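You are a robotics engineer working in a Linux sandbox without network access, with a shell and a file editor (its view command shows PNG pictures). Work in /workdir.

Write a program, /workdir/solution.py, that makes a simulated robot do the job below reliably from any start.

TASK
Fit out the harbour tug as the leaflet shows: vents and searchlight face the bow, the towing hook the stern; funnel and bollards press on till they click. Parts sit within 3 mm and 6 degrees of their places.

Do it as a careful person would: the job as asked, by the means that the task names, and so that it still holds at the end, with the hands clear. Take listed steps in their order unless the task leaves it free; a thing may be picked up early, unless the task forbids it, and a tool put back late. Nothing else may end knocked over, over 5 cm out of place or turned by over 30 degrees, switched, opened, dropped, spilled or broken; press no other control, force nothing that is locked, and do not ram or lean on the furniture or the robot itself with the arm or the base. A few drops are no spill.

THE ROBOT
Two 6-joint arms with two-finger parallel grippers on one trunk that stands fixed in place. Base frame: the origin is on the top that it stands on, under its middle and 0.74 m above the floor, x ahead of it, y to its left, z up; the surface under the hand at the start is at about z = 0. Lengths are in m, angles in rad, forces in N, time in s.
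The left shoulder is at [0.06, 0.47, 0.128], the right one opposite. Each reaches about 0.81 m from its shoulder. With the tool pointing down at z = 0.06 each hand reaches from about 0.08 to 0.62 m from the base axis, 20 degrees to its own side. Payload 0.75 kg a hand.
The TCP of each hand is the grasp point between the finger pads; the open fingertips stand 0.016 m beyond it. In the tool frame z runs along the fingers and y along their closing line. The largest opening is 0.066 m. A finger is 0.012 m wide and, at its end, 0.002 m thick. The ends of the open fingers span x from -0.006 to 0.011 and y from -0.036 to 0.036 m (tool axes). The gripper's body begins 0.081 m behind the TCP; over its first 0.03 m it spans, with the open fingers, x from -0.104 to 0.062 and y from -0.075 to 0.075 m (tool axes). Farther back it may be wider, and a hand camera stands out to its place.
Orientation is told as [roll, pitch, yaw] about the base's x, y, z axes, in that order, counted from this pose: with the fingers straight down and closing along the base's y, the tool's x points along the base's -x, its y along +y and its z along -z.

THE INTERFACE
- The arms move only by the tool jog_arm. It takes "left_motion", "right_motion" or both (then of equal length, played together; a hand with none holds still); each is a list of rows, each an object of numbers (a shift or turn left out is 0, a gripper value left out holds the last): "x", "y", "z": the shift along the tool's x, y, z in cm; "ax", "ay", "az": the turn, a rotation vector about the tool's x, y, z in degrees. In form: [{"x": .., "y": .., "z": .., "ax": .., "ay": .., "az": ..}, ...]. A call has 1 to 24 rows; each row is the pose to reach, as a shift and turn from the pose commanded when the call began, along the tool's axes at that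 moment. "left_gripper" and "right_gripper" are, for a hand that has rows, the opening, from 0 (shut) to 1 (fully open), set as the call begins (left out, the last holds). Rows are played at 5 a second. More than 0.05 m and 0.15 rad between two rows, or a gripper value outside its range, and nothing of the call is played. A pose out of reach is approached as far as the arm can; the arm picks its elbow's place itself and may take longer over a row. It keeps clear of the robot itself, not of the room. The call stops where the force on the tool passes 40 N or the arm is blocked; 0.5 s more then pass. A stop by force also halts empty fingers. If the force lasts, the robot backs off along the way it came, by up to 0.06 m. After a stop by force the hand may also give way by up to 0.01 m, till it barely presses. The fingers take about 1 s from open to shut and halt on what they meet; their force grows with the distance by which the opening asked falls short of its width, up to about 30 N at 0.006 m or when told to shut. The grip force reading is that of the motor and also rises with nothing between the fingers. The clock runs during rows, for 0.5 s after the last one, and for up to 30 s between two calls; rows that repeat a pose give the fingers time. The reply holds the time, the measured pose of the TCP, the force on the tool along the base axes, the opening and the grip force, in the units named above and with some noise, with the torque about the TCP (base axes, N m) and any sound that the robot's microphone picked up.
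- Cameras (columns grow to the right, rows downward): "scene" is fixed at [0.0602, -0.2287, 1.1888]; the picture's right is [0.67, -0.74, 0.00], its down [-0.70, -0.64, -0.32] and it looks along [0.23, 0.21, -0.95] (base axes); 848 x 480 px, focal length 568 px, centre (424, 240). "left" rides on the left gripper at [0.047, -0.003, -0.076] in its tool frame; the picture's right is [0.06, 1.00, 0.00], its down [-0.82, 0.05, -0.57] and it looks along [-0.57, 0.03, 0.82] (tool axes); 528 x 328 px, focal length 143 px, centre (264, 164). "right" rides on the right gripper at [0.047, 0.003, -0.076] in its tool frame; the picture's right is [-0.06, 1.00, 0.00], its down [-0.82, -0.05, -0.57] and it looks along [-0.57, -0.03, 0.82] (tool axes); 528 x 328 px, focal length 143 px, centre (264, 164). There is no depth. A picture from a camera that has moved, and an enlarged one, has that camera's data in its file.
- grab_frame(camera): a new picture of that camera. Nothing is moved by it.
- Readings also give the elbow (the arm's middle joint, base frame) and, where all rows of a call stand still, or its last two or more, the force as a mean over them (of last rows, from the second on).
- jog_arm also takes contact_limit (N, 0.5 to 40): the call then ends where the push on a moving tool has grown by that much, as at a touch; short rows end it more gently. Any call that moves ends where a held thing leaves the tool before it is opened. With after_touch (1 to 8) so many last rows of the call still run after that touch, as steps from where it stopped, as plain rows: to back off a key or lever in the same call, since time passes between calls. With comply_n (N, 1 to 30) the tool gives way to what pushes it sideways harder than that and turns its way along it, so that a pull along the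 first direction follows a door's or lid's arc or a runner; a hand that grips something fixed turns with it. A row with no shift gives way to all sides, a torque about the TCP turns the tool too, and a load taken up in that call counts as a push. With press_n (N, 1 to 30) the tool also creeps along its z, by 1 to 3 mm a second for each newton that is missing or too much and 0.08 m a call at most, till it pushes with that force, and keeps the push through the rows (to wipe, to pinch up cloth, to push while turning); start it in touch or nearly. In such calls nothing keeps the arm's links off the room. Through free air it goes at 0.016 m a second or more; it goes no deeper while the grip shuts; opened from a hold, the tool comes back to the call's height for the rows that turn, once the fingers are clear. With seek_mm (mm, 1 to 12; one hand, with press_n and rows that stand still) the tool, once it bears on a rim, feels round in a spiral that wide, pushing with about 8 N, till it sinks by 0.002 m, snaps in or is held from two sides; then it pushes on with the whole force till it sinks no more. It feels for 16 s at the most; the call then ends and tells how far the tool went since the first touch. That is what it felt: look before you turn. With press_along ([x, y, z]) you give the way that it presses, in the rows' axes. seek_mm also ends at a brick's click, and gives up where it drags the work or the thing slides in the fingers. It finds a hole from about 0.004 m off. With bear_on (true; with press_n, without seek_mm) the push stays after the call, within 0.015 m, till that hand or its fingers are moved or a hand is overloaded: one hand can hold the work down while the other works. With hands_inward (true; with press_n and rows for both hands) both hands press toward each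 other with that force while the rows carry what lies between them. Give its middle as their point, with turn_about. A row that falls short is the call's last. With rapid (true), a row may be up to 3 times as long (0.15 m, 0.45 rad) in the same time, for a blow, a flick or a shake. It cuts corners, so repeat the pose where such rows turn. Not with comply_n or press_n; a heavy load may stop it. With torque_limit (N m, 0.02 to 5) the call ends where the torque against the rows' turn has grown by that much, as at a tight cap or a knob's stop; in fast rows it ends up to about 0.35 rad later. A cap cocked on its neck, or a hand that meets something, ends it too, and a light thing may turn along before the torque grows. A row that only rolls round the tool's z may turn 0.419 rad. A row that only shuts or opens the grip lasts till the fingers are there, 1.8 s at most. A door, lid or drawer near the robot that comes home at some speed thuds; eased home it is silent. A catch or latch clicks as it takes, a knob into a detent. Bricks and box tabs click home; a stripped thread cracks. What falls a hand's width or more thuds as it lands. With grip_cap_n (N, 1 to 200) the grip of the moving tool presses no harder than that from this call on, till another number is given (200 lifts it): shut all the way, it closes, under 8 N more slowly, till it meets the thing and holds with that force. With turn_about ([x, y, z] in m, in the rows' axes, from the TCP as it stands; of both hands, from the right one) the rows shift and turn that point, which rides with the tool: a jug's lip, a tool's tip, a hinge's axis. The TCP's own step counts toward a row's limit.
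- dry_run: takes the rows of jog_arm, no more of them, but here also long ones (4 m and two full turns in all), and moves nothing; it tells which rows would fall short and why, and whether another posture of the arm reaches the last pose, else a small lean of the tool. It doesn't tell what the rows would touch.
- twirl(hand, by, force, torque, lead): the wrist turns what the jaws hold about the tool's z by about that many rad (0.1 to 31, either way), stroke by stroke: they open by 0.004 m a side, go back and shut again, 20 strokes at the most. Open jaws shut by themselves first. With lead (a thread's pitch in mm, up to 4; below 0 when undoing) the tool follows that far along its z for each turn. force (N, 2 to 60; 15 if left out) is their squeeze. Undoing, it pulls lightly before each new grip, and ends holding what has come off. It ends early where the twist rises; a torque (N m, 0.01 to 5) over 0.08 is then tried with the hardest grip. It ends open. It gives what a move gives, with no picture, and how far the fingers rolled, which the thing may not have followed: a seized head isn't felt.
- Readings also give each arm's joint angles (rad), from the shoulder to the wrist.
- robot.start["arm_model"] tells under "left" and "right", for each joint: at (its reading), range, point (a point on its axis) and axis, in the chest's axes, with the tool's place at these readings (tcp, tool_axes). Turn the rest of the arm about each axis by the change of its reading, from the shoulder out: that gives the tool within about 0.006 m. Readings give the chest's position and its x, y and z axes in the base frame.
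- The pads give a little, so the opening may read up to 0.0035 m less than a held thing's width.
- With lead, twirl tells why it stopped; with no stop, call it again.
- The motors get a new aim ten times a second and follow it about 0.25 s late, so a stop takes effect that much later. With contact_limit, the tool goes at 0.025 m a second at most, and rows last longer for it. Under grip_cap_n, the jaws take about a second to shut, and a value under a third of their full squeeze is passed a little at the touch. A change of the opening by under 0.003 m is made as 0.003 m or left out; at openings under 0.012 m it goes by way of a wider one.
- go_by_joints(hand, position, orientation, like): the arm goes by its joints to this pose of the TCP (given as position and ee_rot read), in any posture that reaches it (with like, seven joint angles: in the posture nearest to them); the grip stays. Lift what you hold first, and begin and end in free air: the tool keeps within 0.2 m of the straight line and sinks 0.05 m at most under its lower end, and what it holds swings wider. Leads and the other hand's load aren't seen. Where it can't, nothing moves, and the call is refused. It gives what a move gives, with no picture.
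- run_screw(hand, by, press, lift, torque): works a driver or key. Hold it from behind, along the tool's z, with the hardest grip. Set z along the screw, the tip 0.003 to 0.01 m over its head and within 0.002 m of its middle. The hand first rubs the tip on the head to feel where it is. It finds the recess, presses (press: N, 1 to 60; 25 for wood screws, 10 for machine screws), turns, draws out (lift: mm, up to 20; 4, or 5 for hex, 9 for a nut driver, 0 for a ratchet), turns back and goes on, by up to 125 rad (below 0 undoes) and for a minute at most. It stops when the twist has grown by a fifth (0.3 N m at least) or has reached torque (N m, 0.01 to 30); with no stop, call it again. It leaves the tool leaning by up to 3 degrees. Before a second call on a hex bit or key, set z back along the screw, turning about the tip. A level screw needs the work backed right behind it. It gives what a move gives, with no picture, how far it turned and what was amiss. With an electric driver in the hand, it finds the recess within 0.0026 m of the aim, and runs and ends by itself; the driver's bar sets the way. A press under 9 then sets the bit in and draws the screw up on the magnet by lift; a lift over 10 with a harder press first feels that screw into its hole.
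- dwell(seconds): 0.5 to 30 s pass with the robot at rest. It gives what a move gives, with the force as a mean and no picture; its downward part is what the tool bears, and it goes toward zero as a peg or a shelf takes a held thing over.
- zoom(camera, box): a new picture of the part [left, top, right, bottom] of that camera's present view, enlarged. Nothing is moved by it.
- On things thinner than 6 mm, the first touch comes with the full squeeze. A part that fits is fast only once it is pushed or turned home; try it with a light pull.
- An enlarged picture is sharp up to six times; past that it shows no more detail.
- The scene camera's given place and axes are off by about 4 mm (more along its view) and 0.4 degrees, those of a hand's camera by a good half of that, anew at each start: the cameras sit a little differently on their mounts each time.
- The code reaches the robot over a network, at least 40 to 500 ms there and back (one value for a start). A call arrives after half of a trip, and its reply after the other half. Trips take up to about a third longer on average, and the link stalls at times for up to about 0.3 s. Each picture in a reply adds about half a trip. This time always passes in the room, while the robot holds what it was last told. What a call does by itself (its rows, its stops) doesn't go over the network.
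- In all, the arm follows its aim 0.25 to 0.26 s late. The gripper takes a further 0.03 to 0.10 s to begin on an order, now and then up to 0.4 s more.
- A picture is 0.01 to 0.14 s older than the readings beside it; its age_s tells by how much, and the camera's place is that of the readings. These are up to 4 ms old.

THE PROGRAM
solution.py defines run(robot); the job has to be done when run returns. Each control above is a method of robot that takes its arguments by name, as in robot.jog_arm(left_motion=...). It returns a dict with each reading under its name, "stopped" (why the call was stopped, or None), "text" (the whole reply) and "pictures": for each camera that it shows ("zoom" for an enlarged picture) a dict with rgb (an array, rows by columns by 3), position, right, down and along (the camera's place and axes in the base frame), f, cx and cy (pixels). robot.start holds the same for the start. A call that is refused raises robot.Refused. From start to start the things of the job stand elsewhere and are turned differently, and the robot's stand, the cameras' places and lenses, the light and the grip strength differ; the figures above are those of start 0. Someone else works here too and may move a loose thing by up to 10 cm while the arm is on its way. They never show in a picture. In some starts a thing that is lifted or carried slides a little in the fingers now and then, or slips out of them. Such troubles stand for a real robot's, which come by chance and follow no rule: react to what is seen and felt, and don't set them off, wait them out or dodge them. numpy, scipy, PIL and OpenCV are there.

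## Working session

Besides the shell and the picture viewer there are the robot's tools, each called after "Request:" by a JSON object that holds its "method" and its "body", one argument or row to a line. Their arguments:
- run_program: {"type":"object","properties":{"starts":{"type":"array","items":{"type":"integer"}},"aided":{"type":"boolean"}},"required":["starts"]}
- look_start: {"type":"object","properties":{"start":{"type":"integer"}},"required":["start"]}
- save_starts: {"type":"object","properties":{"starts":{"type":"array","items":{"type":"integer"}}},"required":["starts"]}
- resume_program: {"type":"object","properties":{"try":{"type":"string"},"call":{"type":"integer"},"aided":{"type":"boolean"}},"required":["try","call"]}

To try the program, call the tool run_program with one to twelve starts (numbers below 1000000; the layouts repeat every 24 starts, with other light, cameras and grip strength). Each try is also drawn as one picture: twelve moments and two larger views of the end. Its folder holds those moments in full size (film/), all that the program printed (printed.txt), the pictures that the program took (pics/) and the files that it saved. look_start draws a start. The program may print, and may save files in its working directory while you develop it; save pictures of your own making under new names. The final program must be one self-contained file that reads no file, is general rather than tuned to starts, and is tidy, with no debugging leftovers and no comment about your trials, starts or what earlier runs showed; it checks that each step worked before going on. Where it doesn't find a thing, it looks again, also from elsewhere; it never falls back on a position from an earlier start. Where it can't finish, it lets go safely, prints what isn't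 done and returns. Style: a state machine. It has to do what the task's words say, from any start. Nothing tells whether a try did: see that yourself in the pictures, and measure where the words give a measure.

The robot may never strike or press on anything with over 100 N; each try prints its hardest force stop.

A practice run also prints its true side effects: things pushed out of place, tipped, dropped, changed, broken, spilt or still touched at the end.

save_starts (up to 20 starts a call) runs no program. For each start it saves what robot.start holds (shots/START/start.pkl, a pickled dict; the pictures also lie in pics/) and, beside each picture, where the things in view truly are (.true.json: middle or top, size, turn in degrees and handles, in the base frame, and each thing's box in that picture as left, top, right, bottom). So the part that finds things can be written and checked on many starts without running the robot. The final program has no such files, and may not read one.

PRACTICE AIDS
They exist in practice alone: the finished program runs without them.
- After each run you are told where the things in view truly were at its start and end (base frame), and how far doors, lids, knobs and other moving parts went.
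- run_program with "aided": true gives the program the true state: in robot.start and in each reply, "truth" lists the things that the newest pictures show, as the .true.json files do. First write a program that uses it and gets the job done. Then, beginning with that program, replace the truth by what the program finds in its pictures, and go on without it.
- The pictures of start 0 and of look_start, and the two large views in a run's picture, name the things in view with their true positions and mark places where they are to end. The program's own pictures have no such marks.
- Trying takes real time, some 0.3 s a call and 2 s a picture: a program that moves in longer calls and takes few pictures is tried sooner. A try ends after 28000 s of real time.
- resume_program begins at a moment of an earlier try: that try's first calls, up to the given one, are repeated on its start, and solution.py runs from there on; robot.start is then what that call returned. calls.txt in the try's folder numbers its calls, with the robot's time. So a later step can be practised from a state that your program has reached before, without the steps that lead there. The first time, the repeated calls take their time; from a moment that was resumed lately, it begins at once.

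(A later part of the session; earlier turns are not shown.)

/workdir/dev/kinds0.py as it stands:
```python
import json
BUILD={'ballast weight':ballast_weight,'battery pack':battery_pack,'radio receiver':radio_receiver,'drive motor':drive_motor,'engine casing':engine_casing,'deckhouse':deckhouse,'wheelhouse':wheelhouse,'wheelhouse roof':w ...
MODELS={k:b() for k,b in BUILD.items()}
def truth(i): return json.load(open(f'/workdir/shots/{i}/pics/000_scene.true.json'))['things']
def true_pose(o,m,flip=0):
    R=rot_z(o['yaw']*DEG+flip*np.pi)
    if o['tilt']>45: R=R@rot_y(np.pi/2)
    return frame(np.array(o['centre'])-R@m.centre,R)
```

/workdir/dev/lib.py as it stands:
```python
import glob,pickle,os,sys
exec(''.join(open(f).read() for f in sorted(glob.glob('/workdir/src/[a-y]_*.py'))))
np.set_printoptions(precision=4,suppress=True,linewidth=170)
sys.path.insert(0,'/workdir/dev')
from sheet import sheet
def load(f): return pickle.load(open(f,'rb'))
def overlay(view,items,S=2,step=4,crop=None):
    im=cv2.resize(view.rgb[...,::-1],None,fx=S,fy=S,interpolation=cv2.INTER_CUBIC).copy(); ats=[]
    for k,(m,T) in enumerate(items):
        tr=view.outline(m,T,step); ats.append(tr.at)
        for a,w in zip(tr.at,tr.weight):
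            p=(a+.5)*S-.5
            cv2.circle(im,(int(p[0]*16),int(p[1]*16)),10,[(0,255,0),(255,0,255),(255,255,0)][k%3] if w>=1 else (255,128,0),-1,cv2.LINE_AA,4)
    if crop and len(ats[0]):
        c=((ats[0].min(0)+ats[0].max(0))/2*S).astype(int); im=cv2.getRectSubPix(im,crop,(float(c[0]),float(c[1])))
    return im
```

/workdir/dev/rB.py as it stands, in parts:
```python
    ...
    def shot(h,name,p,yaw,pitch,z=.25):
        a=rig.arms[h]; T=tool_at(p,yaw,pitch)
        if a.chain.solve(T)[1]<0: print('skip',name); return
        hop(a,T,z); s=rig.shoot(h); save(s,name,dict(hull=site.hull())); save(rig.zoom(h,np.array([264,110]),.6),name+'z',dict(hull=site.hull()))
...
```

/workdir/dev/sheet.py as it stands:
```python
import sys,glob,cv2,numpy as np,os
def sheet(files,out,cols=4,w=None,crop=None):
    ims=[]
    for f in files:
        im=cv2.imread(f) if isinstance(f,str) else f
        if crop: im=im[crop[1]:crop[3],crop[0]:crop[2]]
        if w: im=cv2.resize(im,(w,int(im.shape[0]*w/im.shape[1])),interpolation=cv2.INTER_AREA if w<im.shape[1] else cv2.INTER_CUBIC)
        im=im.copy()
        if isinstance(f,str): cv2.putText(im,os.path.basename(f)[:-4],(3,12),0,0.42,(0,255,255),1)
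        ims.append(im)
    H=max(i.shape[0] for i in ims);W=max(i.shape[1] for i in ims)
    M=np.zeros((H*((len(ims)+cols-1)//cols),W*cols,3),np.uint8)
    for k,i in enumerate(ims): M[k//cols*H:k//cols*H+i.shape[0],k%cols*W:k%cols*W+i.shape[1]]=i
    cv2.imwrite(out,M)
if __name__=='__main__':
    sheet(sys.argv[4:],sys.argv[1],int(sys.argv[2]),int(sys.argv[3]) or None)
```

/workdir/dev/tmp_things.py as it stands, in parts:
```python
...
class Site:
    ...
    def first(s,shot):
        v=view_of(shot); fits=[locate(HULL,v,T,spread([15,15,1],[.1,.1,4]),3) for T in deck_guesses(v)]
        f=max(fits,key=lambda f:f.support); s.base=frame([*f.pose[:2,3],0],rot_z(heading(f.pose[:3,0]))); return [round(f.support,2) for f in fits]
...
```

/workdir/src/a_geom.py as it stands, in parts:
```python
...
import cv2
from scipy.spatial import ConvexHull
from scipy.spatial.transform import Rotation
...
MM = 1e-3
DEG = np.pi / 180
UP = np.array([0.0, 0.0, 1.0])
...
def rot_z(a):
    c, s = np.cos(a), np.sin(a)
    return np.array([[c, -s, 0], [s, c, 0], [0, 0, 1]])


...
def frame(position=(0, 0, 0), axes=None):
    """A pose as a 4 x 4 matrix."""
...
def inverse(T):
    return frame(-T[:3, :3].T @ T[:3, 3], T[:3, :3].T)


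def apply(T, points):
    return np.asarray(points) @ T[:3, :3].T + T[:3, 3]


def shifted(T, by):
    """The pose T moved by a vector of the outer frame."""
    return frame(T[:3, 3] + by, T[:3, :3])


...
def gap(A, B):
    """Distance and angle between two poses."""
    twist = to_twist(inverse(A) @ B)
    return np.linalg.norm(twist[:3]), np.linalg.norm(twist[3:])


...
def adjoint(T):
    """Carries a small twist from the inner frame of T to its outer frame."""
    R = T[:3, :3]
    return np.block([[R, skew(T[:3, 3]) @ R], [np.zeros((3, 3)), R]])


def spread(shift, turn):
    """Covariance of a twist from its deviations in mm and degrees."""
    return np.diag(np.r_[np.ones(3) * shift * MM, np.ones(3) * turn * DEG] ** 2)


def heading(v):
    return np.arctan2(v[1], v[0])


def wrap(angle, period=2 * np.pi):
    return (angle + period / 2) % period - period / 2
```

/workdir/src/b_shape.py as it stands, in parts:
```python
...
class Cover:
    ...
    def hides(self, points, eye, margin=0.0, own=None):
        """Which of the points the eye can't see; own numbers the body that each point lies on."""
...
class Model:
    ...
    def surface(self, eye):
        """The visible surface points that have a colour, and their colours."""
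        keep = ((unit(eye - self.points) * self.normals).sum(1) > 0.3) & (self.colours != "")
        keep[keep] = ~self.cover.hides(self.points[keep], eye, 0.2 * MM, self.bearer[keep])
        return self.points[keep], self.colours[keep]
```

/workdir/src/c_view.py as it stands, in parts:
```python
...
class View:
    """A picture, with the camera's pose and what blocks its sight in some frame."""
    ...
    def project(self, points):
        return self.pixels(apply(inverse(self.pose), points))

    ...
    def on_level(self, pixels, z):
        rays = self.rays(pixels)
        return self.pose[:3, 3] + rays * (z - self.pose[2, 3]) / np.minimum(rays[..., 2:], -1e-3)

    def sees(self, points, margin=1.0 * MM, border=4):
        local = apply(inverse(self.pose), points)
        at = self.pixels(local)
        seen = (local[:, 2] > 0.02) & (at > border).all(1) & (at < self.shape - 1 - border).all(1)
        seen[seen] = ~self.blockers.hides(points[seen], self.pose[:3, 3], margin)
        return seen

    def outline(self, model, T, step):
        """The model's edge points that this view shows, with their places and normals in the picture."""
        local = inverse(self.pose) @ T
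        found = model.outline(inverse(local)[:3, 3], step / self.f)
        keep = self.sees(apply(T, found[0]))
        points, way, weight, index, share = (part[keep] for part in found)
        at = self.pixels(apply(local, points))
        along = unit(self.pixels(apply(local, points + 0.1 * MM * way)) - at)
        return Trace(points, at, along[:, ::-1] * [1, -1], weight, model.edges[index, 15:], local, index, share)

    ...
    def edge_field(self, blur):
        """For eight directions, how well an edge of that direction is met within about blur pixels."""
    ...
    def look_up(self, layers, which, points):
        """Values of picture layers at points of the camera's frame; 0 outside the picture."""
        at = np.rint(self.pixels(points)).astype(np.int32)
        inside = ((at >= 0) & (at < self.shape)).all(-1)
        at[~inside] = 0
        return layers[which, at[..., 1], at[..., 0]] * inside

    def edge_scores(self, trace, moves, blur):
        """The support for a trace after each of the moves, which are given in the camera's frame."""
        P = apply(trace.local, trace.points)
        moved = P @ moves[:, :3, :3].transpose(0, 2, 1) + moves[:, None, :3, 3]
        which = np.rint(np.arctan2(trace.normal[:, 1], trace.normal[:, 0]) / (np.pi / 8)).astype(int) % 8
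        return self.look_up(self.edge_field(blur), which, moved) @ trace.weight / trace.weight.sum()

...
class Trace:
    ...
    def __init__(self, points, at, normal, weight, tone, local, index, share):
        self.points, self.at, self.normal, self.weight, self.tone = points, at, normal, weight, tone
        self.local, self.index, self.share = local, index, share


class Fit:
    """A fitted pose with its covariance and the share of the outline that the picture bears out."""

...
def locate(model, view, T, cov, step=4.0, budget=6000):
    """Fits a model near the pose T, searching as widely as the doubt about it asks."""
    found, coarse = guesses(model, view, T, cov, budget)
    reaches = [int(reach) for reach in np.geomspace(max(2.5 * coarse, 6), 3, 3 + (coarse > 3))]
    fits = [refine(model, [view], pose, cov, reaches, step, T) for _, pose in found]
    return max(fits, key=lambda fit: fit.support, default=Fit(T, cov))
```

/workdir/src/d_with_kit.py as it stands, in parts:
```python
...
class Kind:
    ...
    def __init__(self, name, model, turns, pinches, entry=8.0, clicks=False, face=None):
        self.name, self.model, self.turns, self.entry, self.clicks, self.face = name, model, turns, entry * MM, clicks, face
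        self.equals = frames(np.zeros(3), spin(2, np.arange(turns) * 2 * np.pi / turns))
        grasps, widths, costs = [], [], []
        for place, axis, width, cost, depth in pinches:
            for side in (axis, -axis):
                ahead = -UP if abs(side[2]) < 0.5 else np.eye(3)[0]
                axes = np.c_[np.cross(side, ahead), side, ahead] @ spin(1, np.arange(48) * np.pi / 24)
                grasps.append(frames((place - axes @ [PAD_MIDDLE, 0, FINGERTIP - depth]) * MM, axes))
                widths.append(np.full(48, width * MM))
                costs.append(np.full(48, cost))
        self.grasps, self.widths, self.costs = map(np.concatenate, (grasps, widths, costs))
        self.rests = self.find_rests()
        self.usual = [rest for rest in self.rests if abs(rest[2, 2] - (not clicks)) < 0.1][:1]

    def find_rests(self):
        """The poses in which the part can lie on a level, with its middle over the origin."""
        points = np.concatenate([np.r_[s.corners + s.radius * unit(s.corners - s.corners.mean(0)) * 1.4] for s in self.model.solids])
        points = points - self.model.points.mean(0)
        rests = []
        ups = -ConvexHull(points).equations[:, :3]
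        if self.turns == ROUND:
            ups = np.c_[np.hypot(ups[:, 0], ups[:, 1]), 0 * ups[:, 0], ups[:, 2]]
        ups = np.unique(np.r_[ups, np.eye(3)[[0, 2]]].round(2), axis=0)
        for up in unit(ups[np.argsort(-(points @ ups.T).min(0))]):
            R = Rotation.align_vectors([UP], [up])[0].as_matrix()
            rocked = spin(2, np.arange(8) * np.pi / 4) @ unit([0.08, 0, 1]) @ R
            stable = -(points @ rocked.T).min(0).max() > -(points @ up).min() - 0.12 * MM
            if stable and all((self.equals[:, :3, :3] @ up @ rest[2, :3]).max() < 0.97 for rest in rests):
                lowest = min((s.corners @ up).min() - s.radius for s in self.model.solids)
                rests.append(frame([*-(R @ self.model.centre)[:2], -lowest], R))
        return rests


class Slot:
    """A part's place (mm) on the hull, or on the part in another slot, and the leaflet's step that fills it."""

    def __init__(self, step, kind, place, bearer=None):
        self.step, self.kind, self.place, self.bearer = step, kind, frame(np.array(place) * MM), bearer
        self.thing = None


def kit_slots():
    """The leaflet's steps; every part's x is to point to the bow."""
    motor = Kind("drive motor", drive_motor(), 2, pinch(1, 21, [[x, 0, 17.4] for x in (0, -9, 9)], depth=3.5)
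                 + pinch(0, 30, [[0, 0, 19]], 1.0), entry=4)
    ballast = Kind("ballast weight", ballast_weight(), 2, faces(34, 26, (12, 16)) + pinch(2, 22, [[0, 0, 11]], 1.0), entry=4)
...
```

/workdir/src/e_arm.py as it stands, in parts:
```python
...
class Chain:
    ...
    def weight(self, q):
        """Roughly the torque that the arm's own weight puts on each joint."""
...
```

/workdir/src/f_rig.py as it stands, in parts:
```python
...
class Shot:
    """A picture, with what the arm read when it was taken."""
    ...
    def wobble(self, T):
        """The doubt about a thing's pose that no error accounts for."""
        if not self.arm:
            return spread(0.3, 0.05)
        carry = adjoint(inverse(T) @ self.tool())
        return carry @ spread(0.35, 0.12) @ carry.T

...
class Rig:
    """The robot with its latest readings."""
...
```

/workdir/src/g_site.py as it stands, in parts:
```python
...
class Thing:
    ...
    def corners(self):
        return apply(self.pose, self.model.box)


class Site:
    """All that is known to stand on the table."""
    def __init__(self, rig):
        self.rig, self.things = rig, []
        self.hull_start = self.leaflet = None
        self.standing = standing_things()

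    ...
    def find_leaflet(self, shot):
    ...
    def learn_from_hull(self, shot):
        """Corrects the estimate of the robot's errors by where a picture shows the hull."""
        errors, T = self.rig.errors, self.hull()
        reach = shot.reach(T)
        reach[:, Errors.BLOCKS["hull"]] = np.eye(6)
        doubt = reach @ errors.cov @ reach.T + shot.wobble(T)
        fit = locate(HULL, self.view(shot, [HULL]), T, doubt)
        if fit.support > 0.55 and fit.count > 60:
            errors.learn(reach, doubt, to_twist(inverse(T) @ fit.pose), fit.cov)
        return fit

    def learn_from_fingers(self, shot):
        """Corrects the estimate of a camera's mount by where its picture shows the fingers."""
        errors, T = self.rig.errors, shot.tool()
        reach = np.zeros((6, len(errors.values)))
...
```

View /workdir/t1.png

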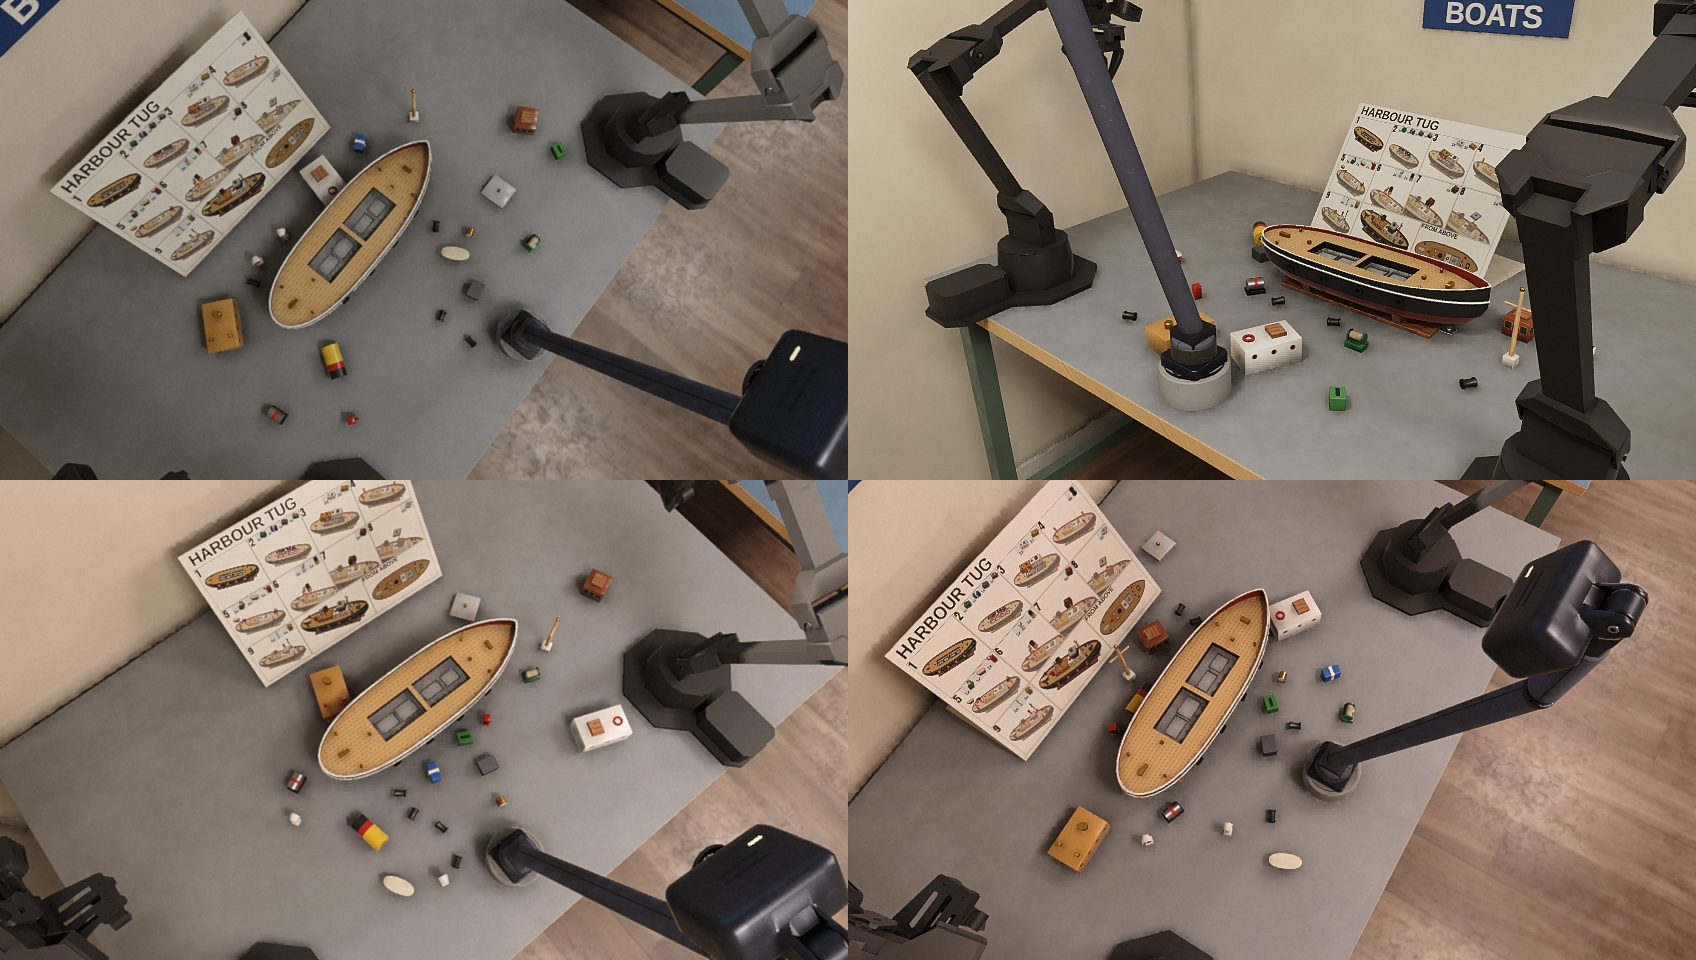

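```bash
cd /workdir && python3 - <<'E'
import re
s=open('src/d_with_kit.py').read()
a=s.index('        self.grasps, self.widths, self.costs = map'); b=s.index('class Slot:')
s=s[:a]+'''        self.grasps, self.widths, self.costs = map(np.concatenate, (grasps, widths, costs))
        self.families = self.find_families()
        self.rests = self.find_rests()
        self.usual = [rest for rest in self.rests if abs(rest[2, 2] - (not clicks)) < 0.1][:1]

    def find_families(self):
        """Numbers the grasps so that those which differ by an equal turn have the same number."""
        keys = [(grasps[:, :3] * [1, 1, 1, 50]).reshape(-1, 12) for grasps in (self.grasps, self.equals[-1] @ self.grasps)]
        distance, after = cKDTree(keys[0]).query(keys[1])
        families = np.arange(len(self.grasps))
        after = np.where(distance < 1e-3, after, families)
        for _ in range(self.turns):
            families = np.minimum(families, families[after])
        return families

    def find_rests(self):
        """The poses in which the part can lie on a level, with its middle over the origin, the steadiest first."""
        points = np.concatenate([s.corners + s.radius * np.sign(s.corners - s.corners.mean(0)) for s in self.model.solids])
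        points = points - self.model.points.mean(0)
        ups = -ConvexHull(points).equations[:, :3]
        found = []
        for up in ups[np.unique(ups.round(3), axis=0, return_index=True)[1]]:
            R = Rotation.align_vectors([UP], [up])[0].as_matrix()
            laid = points @ R.T
            foot = cv2.convexHull(np.float32(laid[laid[:, 2] < laid[:, 2].min() + 0.05 * MM, :2] / MM))
            found.append((cv2.pointPolygonTest(foot, (0, 0), True) * MM / -laid[:, 2].min(), R))
        rests = []
        for steadiness, R in sorted(found, key=lambda entry: -entry[0]):
            if steadiness > 0.08 and all((self.equals[:, :3, :3] @ R[2] @ rest[2, :3]).max() < 0.95 for rest in rests):
                lowest = min((s.corners @ R[2]).min() - s.radius for s in self.model.solids)
                rests.append(frame([*-(R @ self.model.centre)[:2], -lowest], R))
        return rests


'''+s[b:]
open('src/d_with_kit.py','w').write(s)
s=open('src/a_geom.py').read().replace('import ConvexHull','import ConvexHull, cKDTree')
open('src/a_geom.py','w').write(s)
E
cat > dev/k4.py <<'E'
from lib import *
import time
t=time.time(); S=kit_slots(); print(time.time()-t)
for k in dict.fromkeys(s.kind for s in S):
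    print(k.name,len(k.grasps),len(set(k.families)),len(k.usual),[tuple(r[2,:3].round(2).tolist()) for r in k.rests])
E
python3 dev/k4.py
```

```text
0.10880231857299805
drive motor 384 192 1 [(0.0, 0.0, 1.0), (-0.0, -1.0, -0.03), (0.99, 0.0, -0.11), (0.0, 0.0, -1.0)]
ballast weight 864 432 1 [(0.0, 0.0, 1.0), (0.0, 0.0, -1.0), (-0.0, -1.0, 0.0), (1.0, 0.0, 0.0)]
battery pack 864 432 1 [(0.0, 0.0, 1.0), (1.0, 0.0, 0.0), (0.0, 1.0, 0.0), (0.0, 0.0, -1.0)]
radio receiver 480 240 1 [(0.0, 0.0, 1.0), (0.0, 1.0, 0.0), (1.0, 0.0, 0.0), (0.0, 0.0, -1.0)]
engine casing 2400 2400 1 [(0.0, 0.0, 1.0), (-0.0, -1.0, 0.0), (0.0, 1.0, 0.0), (1.0, 0.0, 0.0), (-1.0, 0.0, 0.0), (0.05, 0.0, -1.0)]
deckhouse 1536 1536 1 [(0.0, 0.0, 1.0), (-0.0, -1.0, 0.0), (0.0, 1.0, 0.0), (-1.0, 0.0, 0.0), (1.0, 0.0, 0.0), (0.12, 0.0, -0.99)]
bollard 1152 48 1 [(0.0, 0.0, 1.0), (0.0, 0.0, -1.0), (-0.0, -1.0, 0.0), (-0.0, -0.5, -0.87)]
anchor winch 480 240 1 [(0.0, 0.0, 1.0), (0.98, 0.0, -0.2), (-0.0, -0.99, -0.11)]
lifeboat 288 144 1 [(0.0, 0.0, 1.0), (-0.0, -0.98, 0.2), (0.0, -0.35, -0.94), (0.88, 0.0, 0.47), (0.0, 0.0, -1.0)]
towing post 384 384 1 [(-1.0, 0.0, 0.0), (0.0, 1.0, 0.0), (-0.0, -1.0, 0.0), (0.0, 0.0, 1.0), (-0.07, 0.0, -1.0), (0.92, 0.0, 0.4)]
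funnel 2304 96 1 [(0.0, 0.0, 1.0), (0.0, 0.0, -1.0), (0.0, 1.0, 0.0)]
cowl vent 1344 1344 1 [(-1.0, 0.0, 0.06), (1.0, -0.0, -0.09), (0.11, 0.99, 0.01), (0.11, -0.99, 0.01), (0.0, 0.0, 1.0)]
wheelhouse 1344 672 1 [(0.0, 0.0, 1.0), (1.0, 0.0, 0.0), (0.0, 1.0, 0.0), (0.0, 0.0, -1.0)]
wheelhouse roof 1152 576 1 [(0.0, 0.0, 1.0), (0.33, 0.0, -0.95), (1.0, 0.0, 0.0), (-0.0, -1.0, 0.0), (-0.0, -0.3, -0.95)]
searchlight 384 384 1 [(0.0, 1.0, 0.05), (-0.0, -1.0, 0.05), (0.0, 0.0, 1.0), (1.0, 0.0, 0.0), (-1.0, 0.0, 0.0), (0.0, 0.0, -1.0)]
mast 3648 1824 1 [(-1.0, 0.0, -0.05), (-0.0, -0.99, 0.13), (0.0, 0.0, 1.0)]
```

```bash
cd /workdir && cat > src/i_find.py <<'E'

# ---------------------------------------------------------------- finding parts in pictures

WORK_AREA = np.array([[-0.065, -0.56], [0.68, 0.56]])


def on_table(points):
    return ((points[..., :2] > WORK_AREA[0]) & (points[..., :2] < WORK_AREA[1])).all(-1)


def level_doubt(T, shift, height, tilt, turn):
    """The covariance of a pose from deviations (mm, degrees) along and about the base's axes."""
    carry = adjoint(frame(axes=T[:3, :3].T))
    return carry @ spread([shift, shift, height], [tilt, tilt, turn]) @ carry.T


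class Spot:
    """A place where a picture shows something unknown: a convex outline at the height of a low part."""

    def __init__(self, outline):
        self.outline, self.middle = outline, (outline.min(0) + outline.max(0)) / 2
        self.radius = np.linalg.norm(outline - self.middle, axis=1).max()


class Search:
    """Tells parts from the bare table in one picture; but names the known things that are to be looked for too."""

    def __init__(self, site, shot, but=()):
        self.site, self.shot, self.but, self.likenesses = site, shot, list(but), {}
        self.refresh()
        bare = self.view.image[self.free > 0][::7]
        if len(bare) > 2000 or shot.camera not in site.greys:
            site.greys[shot.camera] = np.median(bare if len(bare) else self.view.image.reshape(-1, 3), 0)
        tint = np.log((self.view.image + 10) / (site.greys[shot.camera] + 10))
        self.tint = np.stack([tint[..., 0] - tint[..., 1], tint[..., 2] - tint[..., 1], tint.mean(2)])
        self.bare = np.maximum(self.likeness((0, 0, -0.1)), 0.3)

    def refresh(self):
        """Works out anew where the picture shows the table, as far as the known things go."""
        self.view = self.site.view(self.shot, self.but)
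        pixels = np.stack(np.meshgrid(*[np.arange(1.5, size, 4) for size in self.view.shape]), -1)
        ground = self.view.on_level(pixels, 0.0)
        free = (np.abs(ground[..., :2] - WORK_AREA.mean(0)) < np.ptp(WORK_AREA, axis=0) / 2 + 0.03).all(-1)
        free[free] = ~self.view.blockers.hides(ground[free], self.view.pose[:3, 3], 2 * MM)
        self.free = cv2.resize(free.astype(np.uint8), tuple(self.view.shape), interpolation=cv2.INTER_NEAREST)

    def likeness(self, colour):
        if colour not in self.likenesses:
            hue = 0.06 + 0.22 * float(np.hypot(*colour[:2]))
            off = ((self.tint[0] - colour[0]) ** 2 + (self.tint[1] - colour[1]) ** 2) / hue ** 2
            self.likenesses[colour] = np.exp(-0.5 * (off + (self.tint[2] - colour[2]) ** 2 / 0.35 ** 2))
        return self.likenesses[colour]

    def hints(self, names):
        """For each colour, how much more each pixel is like it than like the table."""
        return np.array([self.likeness(COLOURS[name]) - self.bare for name in names])

    def scale(self, point):
        """Pixels to the metre at a point."""
        return self.view.f / max((point - self.view.pose[:3, 3]) @ self.view.pose[:3, 2], 0.03)

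    def spots(self):
        """The places on the table where there are edges or colours that nothing known accounts for."""
        sharp = self.view.edge_field(1).max(0) > 0.5
        odd = (np.hypot(self.tint[0], self.tint[1]) > 0.25) | (self.tint[2] > 0.35)
        marks = (sharp | odd) * cv2.erode(self.free, np.ones((3, 3)))
        _, labels, stats, _ = cv2.connectedComponentsWithStats(cv2.morphologyEx(marks, cv2.MORPH_CLOSE, np.ones((5, 5))))
        spots = []
        for label in np.nonzero(stats[1:, cv2.CC_STAT_AREA] > 12)[0] + 1:
            pixels = cv2.convexHull(np.argwhere(labels == label)[:, ::-1].astype(np.float32))[:, 0]
            spot = Spot(self.view.on_level(pixels, 0.012))
            if on_table(spot.middle) and min(cv2.minAreaRect(pixels)[1]) > 4 * MM * self.scale(spot.middle):
                spot.marks = stats[label, cv2.CC_STAT_AREA] / self.scale(spot.middle) ** 2
                spots.append(spot)
        return sorted(spots, key=lambda spot: -spot.marks)

    def judge(self, kind, fit):
        """Adds to a fit how well the colours agree, how much of the part shows, and what it explains in all."""
        eye = apply(inverse(fit.pose), self.view.pose[:3, 3])
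        points, colours = kind.model.surface(eye)
        points = apply(fit.pose, points)
        seen = self.view.sees(points)
        fit.kind, fit.shown, fit.tinted, fit.score = kind, seen.mean(), 0.0, 0.0
        if seen.any():
            names, which = np.unique(colours[seen], return_inverse=True)
            local = apply(inverse(self.view.pose), points[seen])
            fit.tinted = self.view.look_up(np.array([self.likeness(COLOURS[name]) for name in names]), which, local).mean()
            hint = self.view.look_up(self.hints(names), which, local).mean()
            fit.score = (fit.support - 0.35 + 0.6 * hint) * fit.count * 3.0 / self.scale(fit.pose[:3, 3]) / MM
        return fit

    def confirm(self, kind, T, cov):
        """Fits a part near a pose."""
        return self.judge(kind, locate(kind.model, self.view, T, cov + self.shot.doubt(T), 3.0, 1500))

    def guesses(self, kind, rest, spot):
        """The likeliest poses of a part that lies in a certain way at a spot."""
        view, model, scale = self.view, kind.model, self.scale(spot.middle)
        radius = np.linalg.norm(apply(rest, model.points)[:, :2], axis=1).max()
        step = max(radius / 9, 1.3 / scale, spot.radius / 25, 1.3 * MM)
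        span = np.arange(0, spot.radius + 0.6 * radius, step)
        shifts = np.stack(np.meshgrid(*[np.r_[-span[:0:-1], span]] * 2, [0.0]), -1).reshape(-1, 3)
        centre = view.on_level(view.project(spot.middle), min(apply(rest, model.centre)[2], 0.025)) * [1, 1, 0]
        period = 2 * np.pi / (kind.turns if abs(rest[2, 2]) > 0.99 else 1)
        names = sorted(set(model.colours) - {""})
        layers = self.hints(names) * self.free
        into_view = inverse(view.pose)
        shifts = shifts @ view.pose[:3, :3]

        def colour_scores(T, shifts, most):
            points, colours = model.surface(apply(inverse(T), view.pose[:3, 3]))
            some = slice(None, None, len(points) // most + 1)
            return view.look_up(layers, np.searchsorted(names, colours[some]), apply(into_view @ T, points[some]) + shifts[:, None]).mean(1)

        rough = np.max([colour_scores(frame(centre, rot_z(yaw)) @ rest, shifts, 25)
                        for yaw in np.arange(0, period, np.pi / 4)], 0)
        if rough.max() < 0.04:
            return []
        shifts = shifts[np.argsort(-rough)[:250]]
        first = shifts[:30].mean(0)
        centre, shifts = centre + view.pose[:3, :3] @ first, shifts - first
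        blur = 2 * int(0.8 * step * scale + 0.5) + 1
        field = (view.edge_field(blur) - 0.35) * self.free
        found = []
        for yaw in np.arange(0, period - 1e-6, period / np.ceil(period / min(1.8 * step / radius, 0.27))):
            T = frame(centre, rot_z(yaw)) @ rest
            trace = view.outline(model, T, max(3.0, radius * scale / 9), blocked=False)
            edges = view.look_up(field, trace.directions(), apply(trace.local, trace.points) + shifts[:, None])
            scores = edges @ trace.weight / trace.weight.sum() + 0.6 * colour_scores(T, shifts, 50)
            found.append((scores.max(), yaw, shifted(T, view.pose[:3, :3] @ shifts[scores.argmax()])))
        peaks = [entry for before, entry, after in zip(found[-1:] + found, found, found[1:] + found[:1])
                 if entry[0] >= max(before[0], after[0], 0.05)]
        return [(score, T) for score, _, T in peaks]

    def recognise(self, kinds, spot, any_way=False):
        """The fits of parts at a spot, the best first."""
        fits = []
        for kind in kinds:
            found = [entry for rest in (kind.rests if any_way else kind.usual) for entry in self.guesses(kind, rest, spot)]
            found.sort(key=lambda entry: -entry[0])
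            fits += [self.confirm(kind, T, level_doubt(T, 2, 0.3, 0.3, 6)) for score, T in found[:4] if score > 0.6 * found[0][0]]
        return sorted(fits, key=lambda fit: -fit.score)
E
python3 - <<'E'
s=open('/workdir/src/c_view.py').read()
s=s.replace('''    def outline(self, model, T, step):''','''    def outline(self, model, T, step, blocked=True):''')
s=s.replace('''        keep = self.sees(apply(T, found[0]))
''','''        keep = self.sees(apply(T, found[0])) if blocked else slice(None)
''')
s=s.replace('''        which = np.rint(np.arctan2(trace.normal[:, 1], trace.normal[:, 0]) / (np.pi / 8)).astype(int) % 8
        return self.look_up(self.edge_field(blur), which, moved)''','''        return self.look_up(self.edge_field(blur), trace.directions(), moved)''')
s=s.replace('''        self.local, self.index, self.share = local, index, share
''','''        self.local, self.index, self.share = local, index, share

    def directions(self):
        return np.rint(np.arctan2(self.normal[:, 1], self.normal[:, 0]) / (np.pi / 8)).astype(int) % 8
''')
s=s.replace("    return fit\n\n\n\ndef guesses","    return fit\n\n\ndef guesses")
open('/workdir/src/c_view.py','w').write(s)
s=open('/workdir/src/g_site.py').read()
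s=s.replace("self.rig, self.things = rig, []","self.rig, self.things, self.greys = rig, [], {}")
open('/workdir/src/g_site.py','w').write(s)
E
cat > dev/off.py <<'E'
# offline stand-ins for Site / Shot from saved pictures
from refit import *
import time
SLOTS=kit_slots(); KINDS=list(dict.fromkeys(s.kind for s in SLOTS)); KIND={k.name:k for k in KINDS}
KIND['tug searchlight']=KIND['searchlight']; KIND['deck bollard']=KIND['bollard']
class FakeRobot:
    def __init__(s,st): s.start=st
RIG=Rig(FakeRobot(load('/workdir/shots/0/start.pkl')))
class OShot:
    def __init__(s,f):
        s.d=d=load(f) if isinstance(f,str) else f; s.name=f; s.camera=d['cam']; s.view=View(d); s.arm=RIG.arms.get(s.camera); s.opening=d['opening']
        s.postures={RIG.arms[h]:p for h,p in d['arms']}
    def tool(s): return s.d['tool']
    def pose(s): return s.d['est']
    def doubt(s,T): A=adjoint(inverse(T)); return A@s.d['doubt0']@A.T+Shot.wobble(s,T)
def osite(d):
    site=Site(RIG); site.hull_start=d['hull']; site.leaflet=d['leaflet']; return site
E
cat > dev/i1.py <<'E'
from off import *
ims=[]
for st in (2,4,5,10):
    sh=OShot(f'runs/012_start{st}/d/scene.pkl'); site=osite(sh.d); t=time.time(); S=Search(site,sh); sp=S.spots(); print(st,len(sp),round(time.time()-t,2),[round(s.marks*1e6) for s in sp])
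    im=sh.view.rgb[...,::-1].copy(); im[S.free==0]//=2
    for s in sp: cv2.polylines(im,[S.view.project(s.outline).round().astype(np.int32)],True,(0,255,0),1)
    ims.append(im)
sheet(ims,'t1.png',2)
E
python3 dev/i1.py
```

```text
2 26 0.12 [8883, 3968, 3304, 3298, 1918, 1704, 1426, 1212, 1171, 1170, 928, 919, 909, 814, 680, 607, 570, 500, 496, 478, 466, 447, 271, 174, 124, 95]
4 14 0.08 [4839, 1591, 1220, 1109, 1099, 1071, 1041, 490, 460, 414, 396, 183, 155, 47]
5 25 0.11 [7299, 5762, 3533, 2558, 1795, 1418, 1203, 1196, 1196, 1145, 1013, 906, 691, 574, 520, 518, 504, 493, 454, 424, 290, 268, 116, 86, 68]
10 24 0.1 [8328, 7295, 6336, 1713, 1407, 1206, 1161, 1157, 1104, 1024, 1000, 945, 616, 556, 534, 497, 468, 464, 407, 307, 271, 251, 152, 135]
```

View /workdir/t1.png

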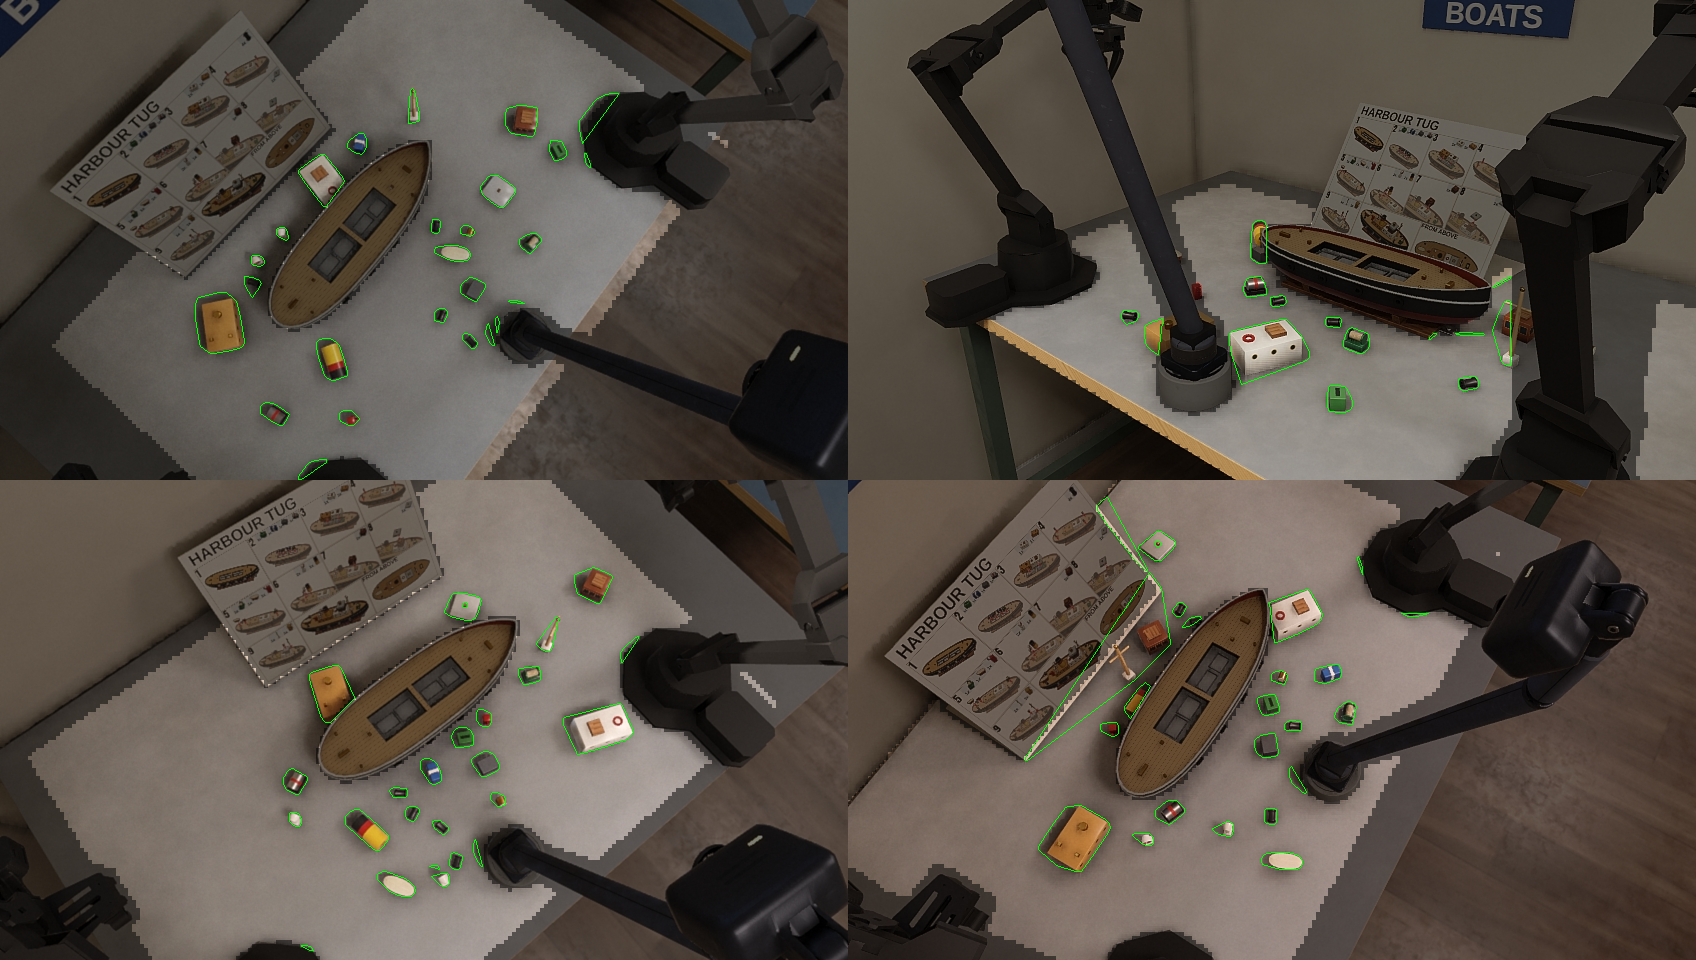

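```bash
cd /workdir && cat > dev/i2.py <<'E'
from off import *
import collections
def truth_at(st,p):
    o=min(truth(st),key=lambda o:np.linalg.norm(np.subtract(o['centre'],p)[:2])); return o,np.linalg.norm(np.subtract(o['centre'],p)[:2])
for st in map(int,sys.argv[1:]):
    site=None; t=time.time()
    wide=OShot(f'runs/012_start{st}/d/scene.pkl'); site=osite(wide.d); site.find_leaflet(wide); Search(site,wide)
    ims=[]
    for f in sorted(glob.glob(f'runs/012_start{st}/d/tile*.pkl')):
        sh=OShot(f); S=Search(site,sh); items=[]
        for sp in S.spots():
            if not S.view.sees(sp.outline,-1,12).all(): continue
            t=time.time(); fits=S.recognise(KINDS,sp)
            if not fits: print('   none',(sp.middle*1000).round()); continue
            b=fits[0]; o,d=truth_at(st,apply(b.pose,b.kind.model.centre)); other=next((x for x in fits if x.kind is not b.kind),None)
            flip=next((x for x in fits if x.kind is b.kind and gap(x.pose,b.pose)[1]>.7 and b.kind.turns!=2),None)
            ok=d<.008 and KIND.get(o['name']) is b.kind
            print(f"{'ok ' if ok else '???'} {b.kind.name:15s} s{b.score:4.0f} sup{b.support:.2f} tint{b.tinted:.2f} sh{b.shown:.2f} d{d*1000:.0f} yaw{wrap(heading(b.pose[:3,0 if not b.kind.clicks else 2])-o['yaw']*DEG)/DEG if ok else 0:5.0f} flip {flip.score if flip else 0:.0f} next {other.kind.name if other else ''} {other.score if other else 0:.0f} t{time.time()-t:.1f}")
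            items.append((b.kind.model,b.pose))
        ims.append(overlay(S.view,items,1,3))
    sheet(ims,f't1.png',3,640)
E
python3 dev/i2.py 4 10
```

```text
ok  anchor winch    s 133 sup0.75 tint0.45 sh1.00 d4 yaw -180 flip 0 next ballast weight -5 t0.5
ok  radio receiver  s 102 sup0.84 tint0.71 sh1.00 d3 yaw  178 flip 0 next  0 t0.3
ok  wheelhouse      s  53 sup0.86 tint0.35 sh0.21 d6 yaw -177 flip 0 next wheelhouse roof -6 t1.0
??? bollard         s  40 sup0.55 tint0.55 sh1.00 d75 yaw    0 flip 24 next ballast weight 4 t0.4
??? bollard         s  64 sup0.68 tint0.63 sh1.00 d93 yaw    0 flip 56 next  0 t0.2
ok  mast            s  49 sup0.66 tint0.71 sh0.35 d4 yaw -177 flip 0 next cowl vent 10 t0.5
   none [ 505. -255.   12.]
   none [ 323. -204.   12.]
ok  deckhouse       s 508 sup0.82 tint0.75 sh1.00 d3 yaw   -0 flip 208 next engine casing 72 t1.3
ok  anchor winch    s 128 sup0.73 tint0.45 sh1.00 d4 yaw -179 flip 0 next ballast weight -1 t0.5
??? engine casing   s  76 sup0.59 tint0.77 sh0.20 d23 yaw    0 flip 71 next  0 t0.8
ok  radio receiver  s 102 sup0.84 tint0.72 sh1.00 d3 yaw  179 flip 0 next  0 t0.3
??? bollard         s  43 sup0.60 tint0.57 sh1.00 d74 yaw    0 flip 29 next ballast weight 6 t0.4
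   none [ 323. -203.   12.]
ok  deckhouse       s 506 sup0.82 tint0.75 sh1.00 d3 yaw   -0 flip 210 next wheelhouse roof -5 t0.3
ok  deckhouse       s 509 sup0.80 tint0.75 sh1.00 d4 yaw   -0 flip 214 next engine casing 72 t1.5
??? engine casing   s  73 sup0.56 tint0.76 sh0.20 d22 yaw    0 flip 72 next wheelhouse roof 5 t0.9
ok  drive motor     s 124 sup0.68 tint0.47 sh1.00 d4 yaw -179 flip 0 next bollard -1 t0.6
??? bollard         s  62 sup0.71 tint0.55 sh1.00 d59 yaw    0 flip 39 next ballast weight 1 t0.4
ok  bollard         s  57 sup0.66 tint0.56 sh1.00 d1 yaw    2 flip 49 next  0 t0.4
??? towing post     s  29 sup0.89 tint0.73 sh0.15 d12 yaw    0 flip 29 next  0 t0.3
ok  deckhouse       s 508 sup0.80 tint0.75 sh1.00 d4 yaw   -0 flip 214 next wheelhouse roof -6 t0.4
??? bollard         s  13 sup0.34 tint0.62 sh0.46 d152 yaw    0 flip 11 next ballast weight -13 t0.3
??? engine casing   s  75 sup0.58 tint0.77 sh0.20 d23 yaw    0 flip 72 next  0 t0.9
ok  bollard         s  61 sup0.69 tint0.55 sh1.00 d1 yaw    2 flip 43 next  0 t0.4
ok  towing post     s  29 sup0.65 tint0.70 sh0.34 d2 yaw   -6 flip 29 next  0 t0.3
??? bollard         s   8 sup0.33 tint0.55 sh0.36 d153 yaw    0 flip 5 next  0 t0.2
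ok  wheelhouse      s  54 sup0.85 tint0.39 sh0.16 d3 yaw  -89 flip 0 next  0 t0.9
??? bollard         s  69 sup0.71 tint0.62 sh1.00 d93 yaw    0 flip 53 next  0 t0.3
ok  mast            s  50 sup0.74 tint0.78 sh0.21 d4 yaw  -89 flip 0 next cowl vent 11 t0.8
   none [ 322. -203.   12.]
   none [ 504. -256.   12.]
ok  anchor winch    s 124 sup0.70 tint0.47 sh1.00 d5 yaw -179 flip 0 next  0 t0.6
   none [ 438. -284.   12.]
??? bollard         s  45 sup0.58 tint0.65 sh1.00 d75 yaw    0 flip 19 next ballast weight 4 t0.4
ok  mast            s  59 sup0.72 tint0.76 sh0.28 d4 yaw    1 flip 0 next deckhouse 19 t0.9
   none [ 504. -256.   12.]
   none [ 324. -203.   12.]
ok  funnel          s 196 sup0.94 tint0.53 sh0.65 d6 yaw    1 flip 0 next ballast weight 53 t0.8
ok  drive motor     s 126 sup0.71 tint0.48 sh1.00 d4 yaw -180 flip 0 next bollard -1 t0.6
??? bollard         s  64 sup0.73 tint0.56 sh1.00 d59 yaw    0 flip 39 next ballast weight -20 t0.3
ok  ballast weight  s  53 sup0.81 tint0.28 sh0.73 d5 yaw    1 flip 0 next funnel 53 t0.7
ok  towing post     s  36 sup0.69 tint0.72 sh0.21 d2 yaw    3 flip 30 next  0 t0.4
ok  funnel          s 195 sup0.93 tint0.54 sh0.65 d6 yaw    1 flip 0 next ballast weight 48 t0.9
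??? funnel          s  52 sup0.50 tint0.49 sh0.48 d26 yaw    0 flip 6 next ballast weight 48 t0.9
ok  deckhouse       s 514 sup0.78 tint0.79 sh0.99 d3 yaw   -0 flip 0 next wheelhouse roof 79 t1.1
ok  battery pack    s 132 sup0.80 tint0.70 sh1.00 d3 yaw    0 flip 0 next  0 t0.3
ok  searchlight     s  57 sup0.73 tint0.26 sh1.00 d3 yaw    1 flip 48 next  0 t0.3
ok  deckhouse       s 514 sup0.78 tint0.79 sh0.99 d3 yaw   -0 flip 0 next wheelhouse roof 77 t0.9
ok  deckhouse       s 513 sup0.78 tint0.79 sh0.99 d2 yaw   -0 flip 0 next wheelhouse roof 77 t0.5
??? bollard         s  26 sup0.39 tint0.75 sh0.79 d177 yaw    0 flip 18 next funnel -17 t0.6
??? bollard         s  23 sup0.35 tint0.76 sh0.71 d198 yaw    0 flip 17 next drive motor -14 t0.5
??? wheelhouse roof s  22 sup0.68 tint0.00 sh0.17 d221 yaw    0 flip 0 next bollard 5 t0.7
ok  deckhouse       s 516 sup0.78 tint0.79 sh0.99 d3 yaw   -0 flip 0 next wheelhouse roof 25 t0.4
ok  battery pack    s 131 sup0.77 tint0.71 sh1.00 d3 yaw   -0 flip 0 next  0 t0.4
ok  radio receiver  s  97 sup0.79 tint0.66 sh1.00 d3 yaw  179 flip 0 next  0 t0.4
ok  anchor winch    s 100 sup0.61 tint0.49 sh1.00 d3 yaw  179 flip 0 next  0 t0.3
??? bollard         s  48 sup0.66 tint0.48 sh1.00 d78 yaw    0 flip 44 next drive motor -3 t0.3
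   none [ 168. -115.   12.]
ok  ballast weight  s  66 sup0.64 tint0.76 sh1.00 d2 yaw   -3 flip 0 next drive motor 52 t0.4
??? bollard         s  23 sup0.53 tint0.48 sh1.00 d61 yaw    0 flip 0 next  0 t0.2
??? bollard         s  25 sup0.61 tint0.30 sh0.99 d86 yaw    0 flip 0 next funnel 6 t0.4
??? wheelhouse roof s  24 sup0.70 tint0.00 sh0.17 d221 yaw    0 flip 0 next bollard 5 t0.6
ok  lifeboat        s 258 sup0.96 tint0.78 sh1.00 d3 yaw  180 flip 0 next cowl vent 43 t0.6
ok  drive motor     s 136 sup0.79 tint0.43 sh1.00 d3 yaw  180 flip 0 next ballast weight 18 t0.4
ok  anchor winch    s  95 sup0.59 tint0.50 sh1.00 d3 yaw  179 flip 0 next  0 t0.3
ok  towing post     s  36 sup0.64 tint0.31 sh1.00 d3 yaw   -1 flip 22 next  0 t0.3
ok  ballast weight  s  74 sup0.64 tint0.97 sh1.00 d2 yaw    0 flip 0 next drive motor 38 t0.4
??? bollard         s  37 sup0.62 tint0.53 sh1.00 d60 yaw    0 flip 0 next  0 t0.2
??? bollard         s  49 sup0.59 tint0.64 sh1.00 d73 yaw    0 flip 48 next  0 t0.2
ok  cowl vent       s  64 sup0.61 tint0.78 sh1.00 d2 yaw  -85 flip 62 next  0 t0.2
ok  cowl vent       s  78 sup0.66 tint0.78 sh1.00 d2 yaw   -3 flip 0 next  0 t0.2
??? drive motor     s  12 sup0.36 tint0.46 sh0.17 d105 yaw    0 flip 0 next bollard 6 t0.3
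ok  lifeboat        s 262 sup0.95 tint0.84 sh1.00 d3 yaw  180 flip 0 next cowl vent 43 t0.8
ok  cowl vent       s  71 sup0.66 tint0.76 sh1.00 d3 yaw   -0 flip 65 next  0 t0.2
ok  cowl vent       s  86 sup0.79 tint0.74 sh1.00 d2 yaw    2 flip 0 next  0 t0.3
??? bollard         s  60 sup0.63 tint0.70 sh1.00 d77 yaw    0 flip 59 next  0 t0.2
??? bollard         s  15 sup0.56 tint0.67 sh0.47 d179 yaw    0 flip 13 next drive motor -23 t0.4
ok  wheelhouse roof s 117 sup0.65 tint0.79 sh1.00 d2 yaw   -0 flip 0 next  0 t0.6
ok  wheelhouse roof s 115 sup0.64 tint0.79 sh1.00 d2 yaw   -0 flip 0 next  0 t0.2
ok  deckhouse       s 533 sup0.79 tint0.80 sh0.99 d3 yaw   -0 flip 0 next wheelhouse roof 78 t1.1
ok  wheelhouse      s 215 sup0.67 tint0.42 sh1.00 d2 yaw    0 flip 0 next searchlight 30 t0.7
ok  mast            s 164 sup0.70 tint0.57 sh1.00 d2 yaw -180 flip 0 next cowl vent -3 t0.9
ok  wheelhouse roof s 112 sup0.62 tint0.81 sh1.00 d2 yaw   -1 flip 0 next  0 t0.6
??? bollard         s  55 sup0.64 tint0.57 sh1.00 d78 yaw    0 flip 51 next drive motor -9 t0.3
ok  searchlight     s  60 sup0.75 tint0.27 sh1.00 d3 yaw    1 flip 47 next  0 t0.2
??? bollard         s  26 sup0.59 tint0.36 sh0.98 d86 yaw    0 flip 19 next funnel 0 t0.4
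ok  wheelhouse roof s 116 sup0.64 tint0.80 sh1.00 d2 yaw   -1 flip 0 next  0 t0.2
ok  wheelhouse      s 254 sup0.68 tint0.52 sh1.00 d2 yaw    0 flip 0 next bollard 10 t0.8
ok  wheelhouse      s 170 sup0.55 tint0.50 sh1.00 d2 yaw  -88 flip 0 next mast 163 t1.1
ok  mast            s 164 sup0.67 tint0.63 sh1.00 d2 yaw  180 flip 0 next funnel 112 t0.9
ok  towing post     s  32 sup0.56 tint0.42 sh1.00 d3 yaw   -7 flip 31 next  0 t0.3
ok  engine casing   s 507 sup0.80 tint0.85 sh1.00 d3 yaw   -0 flip 400 next searchlight 57 t0.8
ok  drive motor     s 126 sup0.79 tint0.43 sh1.00 d3 yaw  180 flip 0 next ballast weight 22 t0.4
ok  towing post     s  41 sup0.66 tint0.34 sh1.00 d2 yaw    1 flip 16 next  0 t0.3
ok  cowl vent       s  54 sup0.65 tint0.62 sh1.00 d3 yaw   -2 flip 54 next  0 t0.3
ok  cowl vent       s  66 sup0.67 tint0.67 sh1.00 d2 yaw    3 flip 0 next  0 t0.2
```

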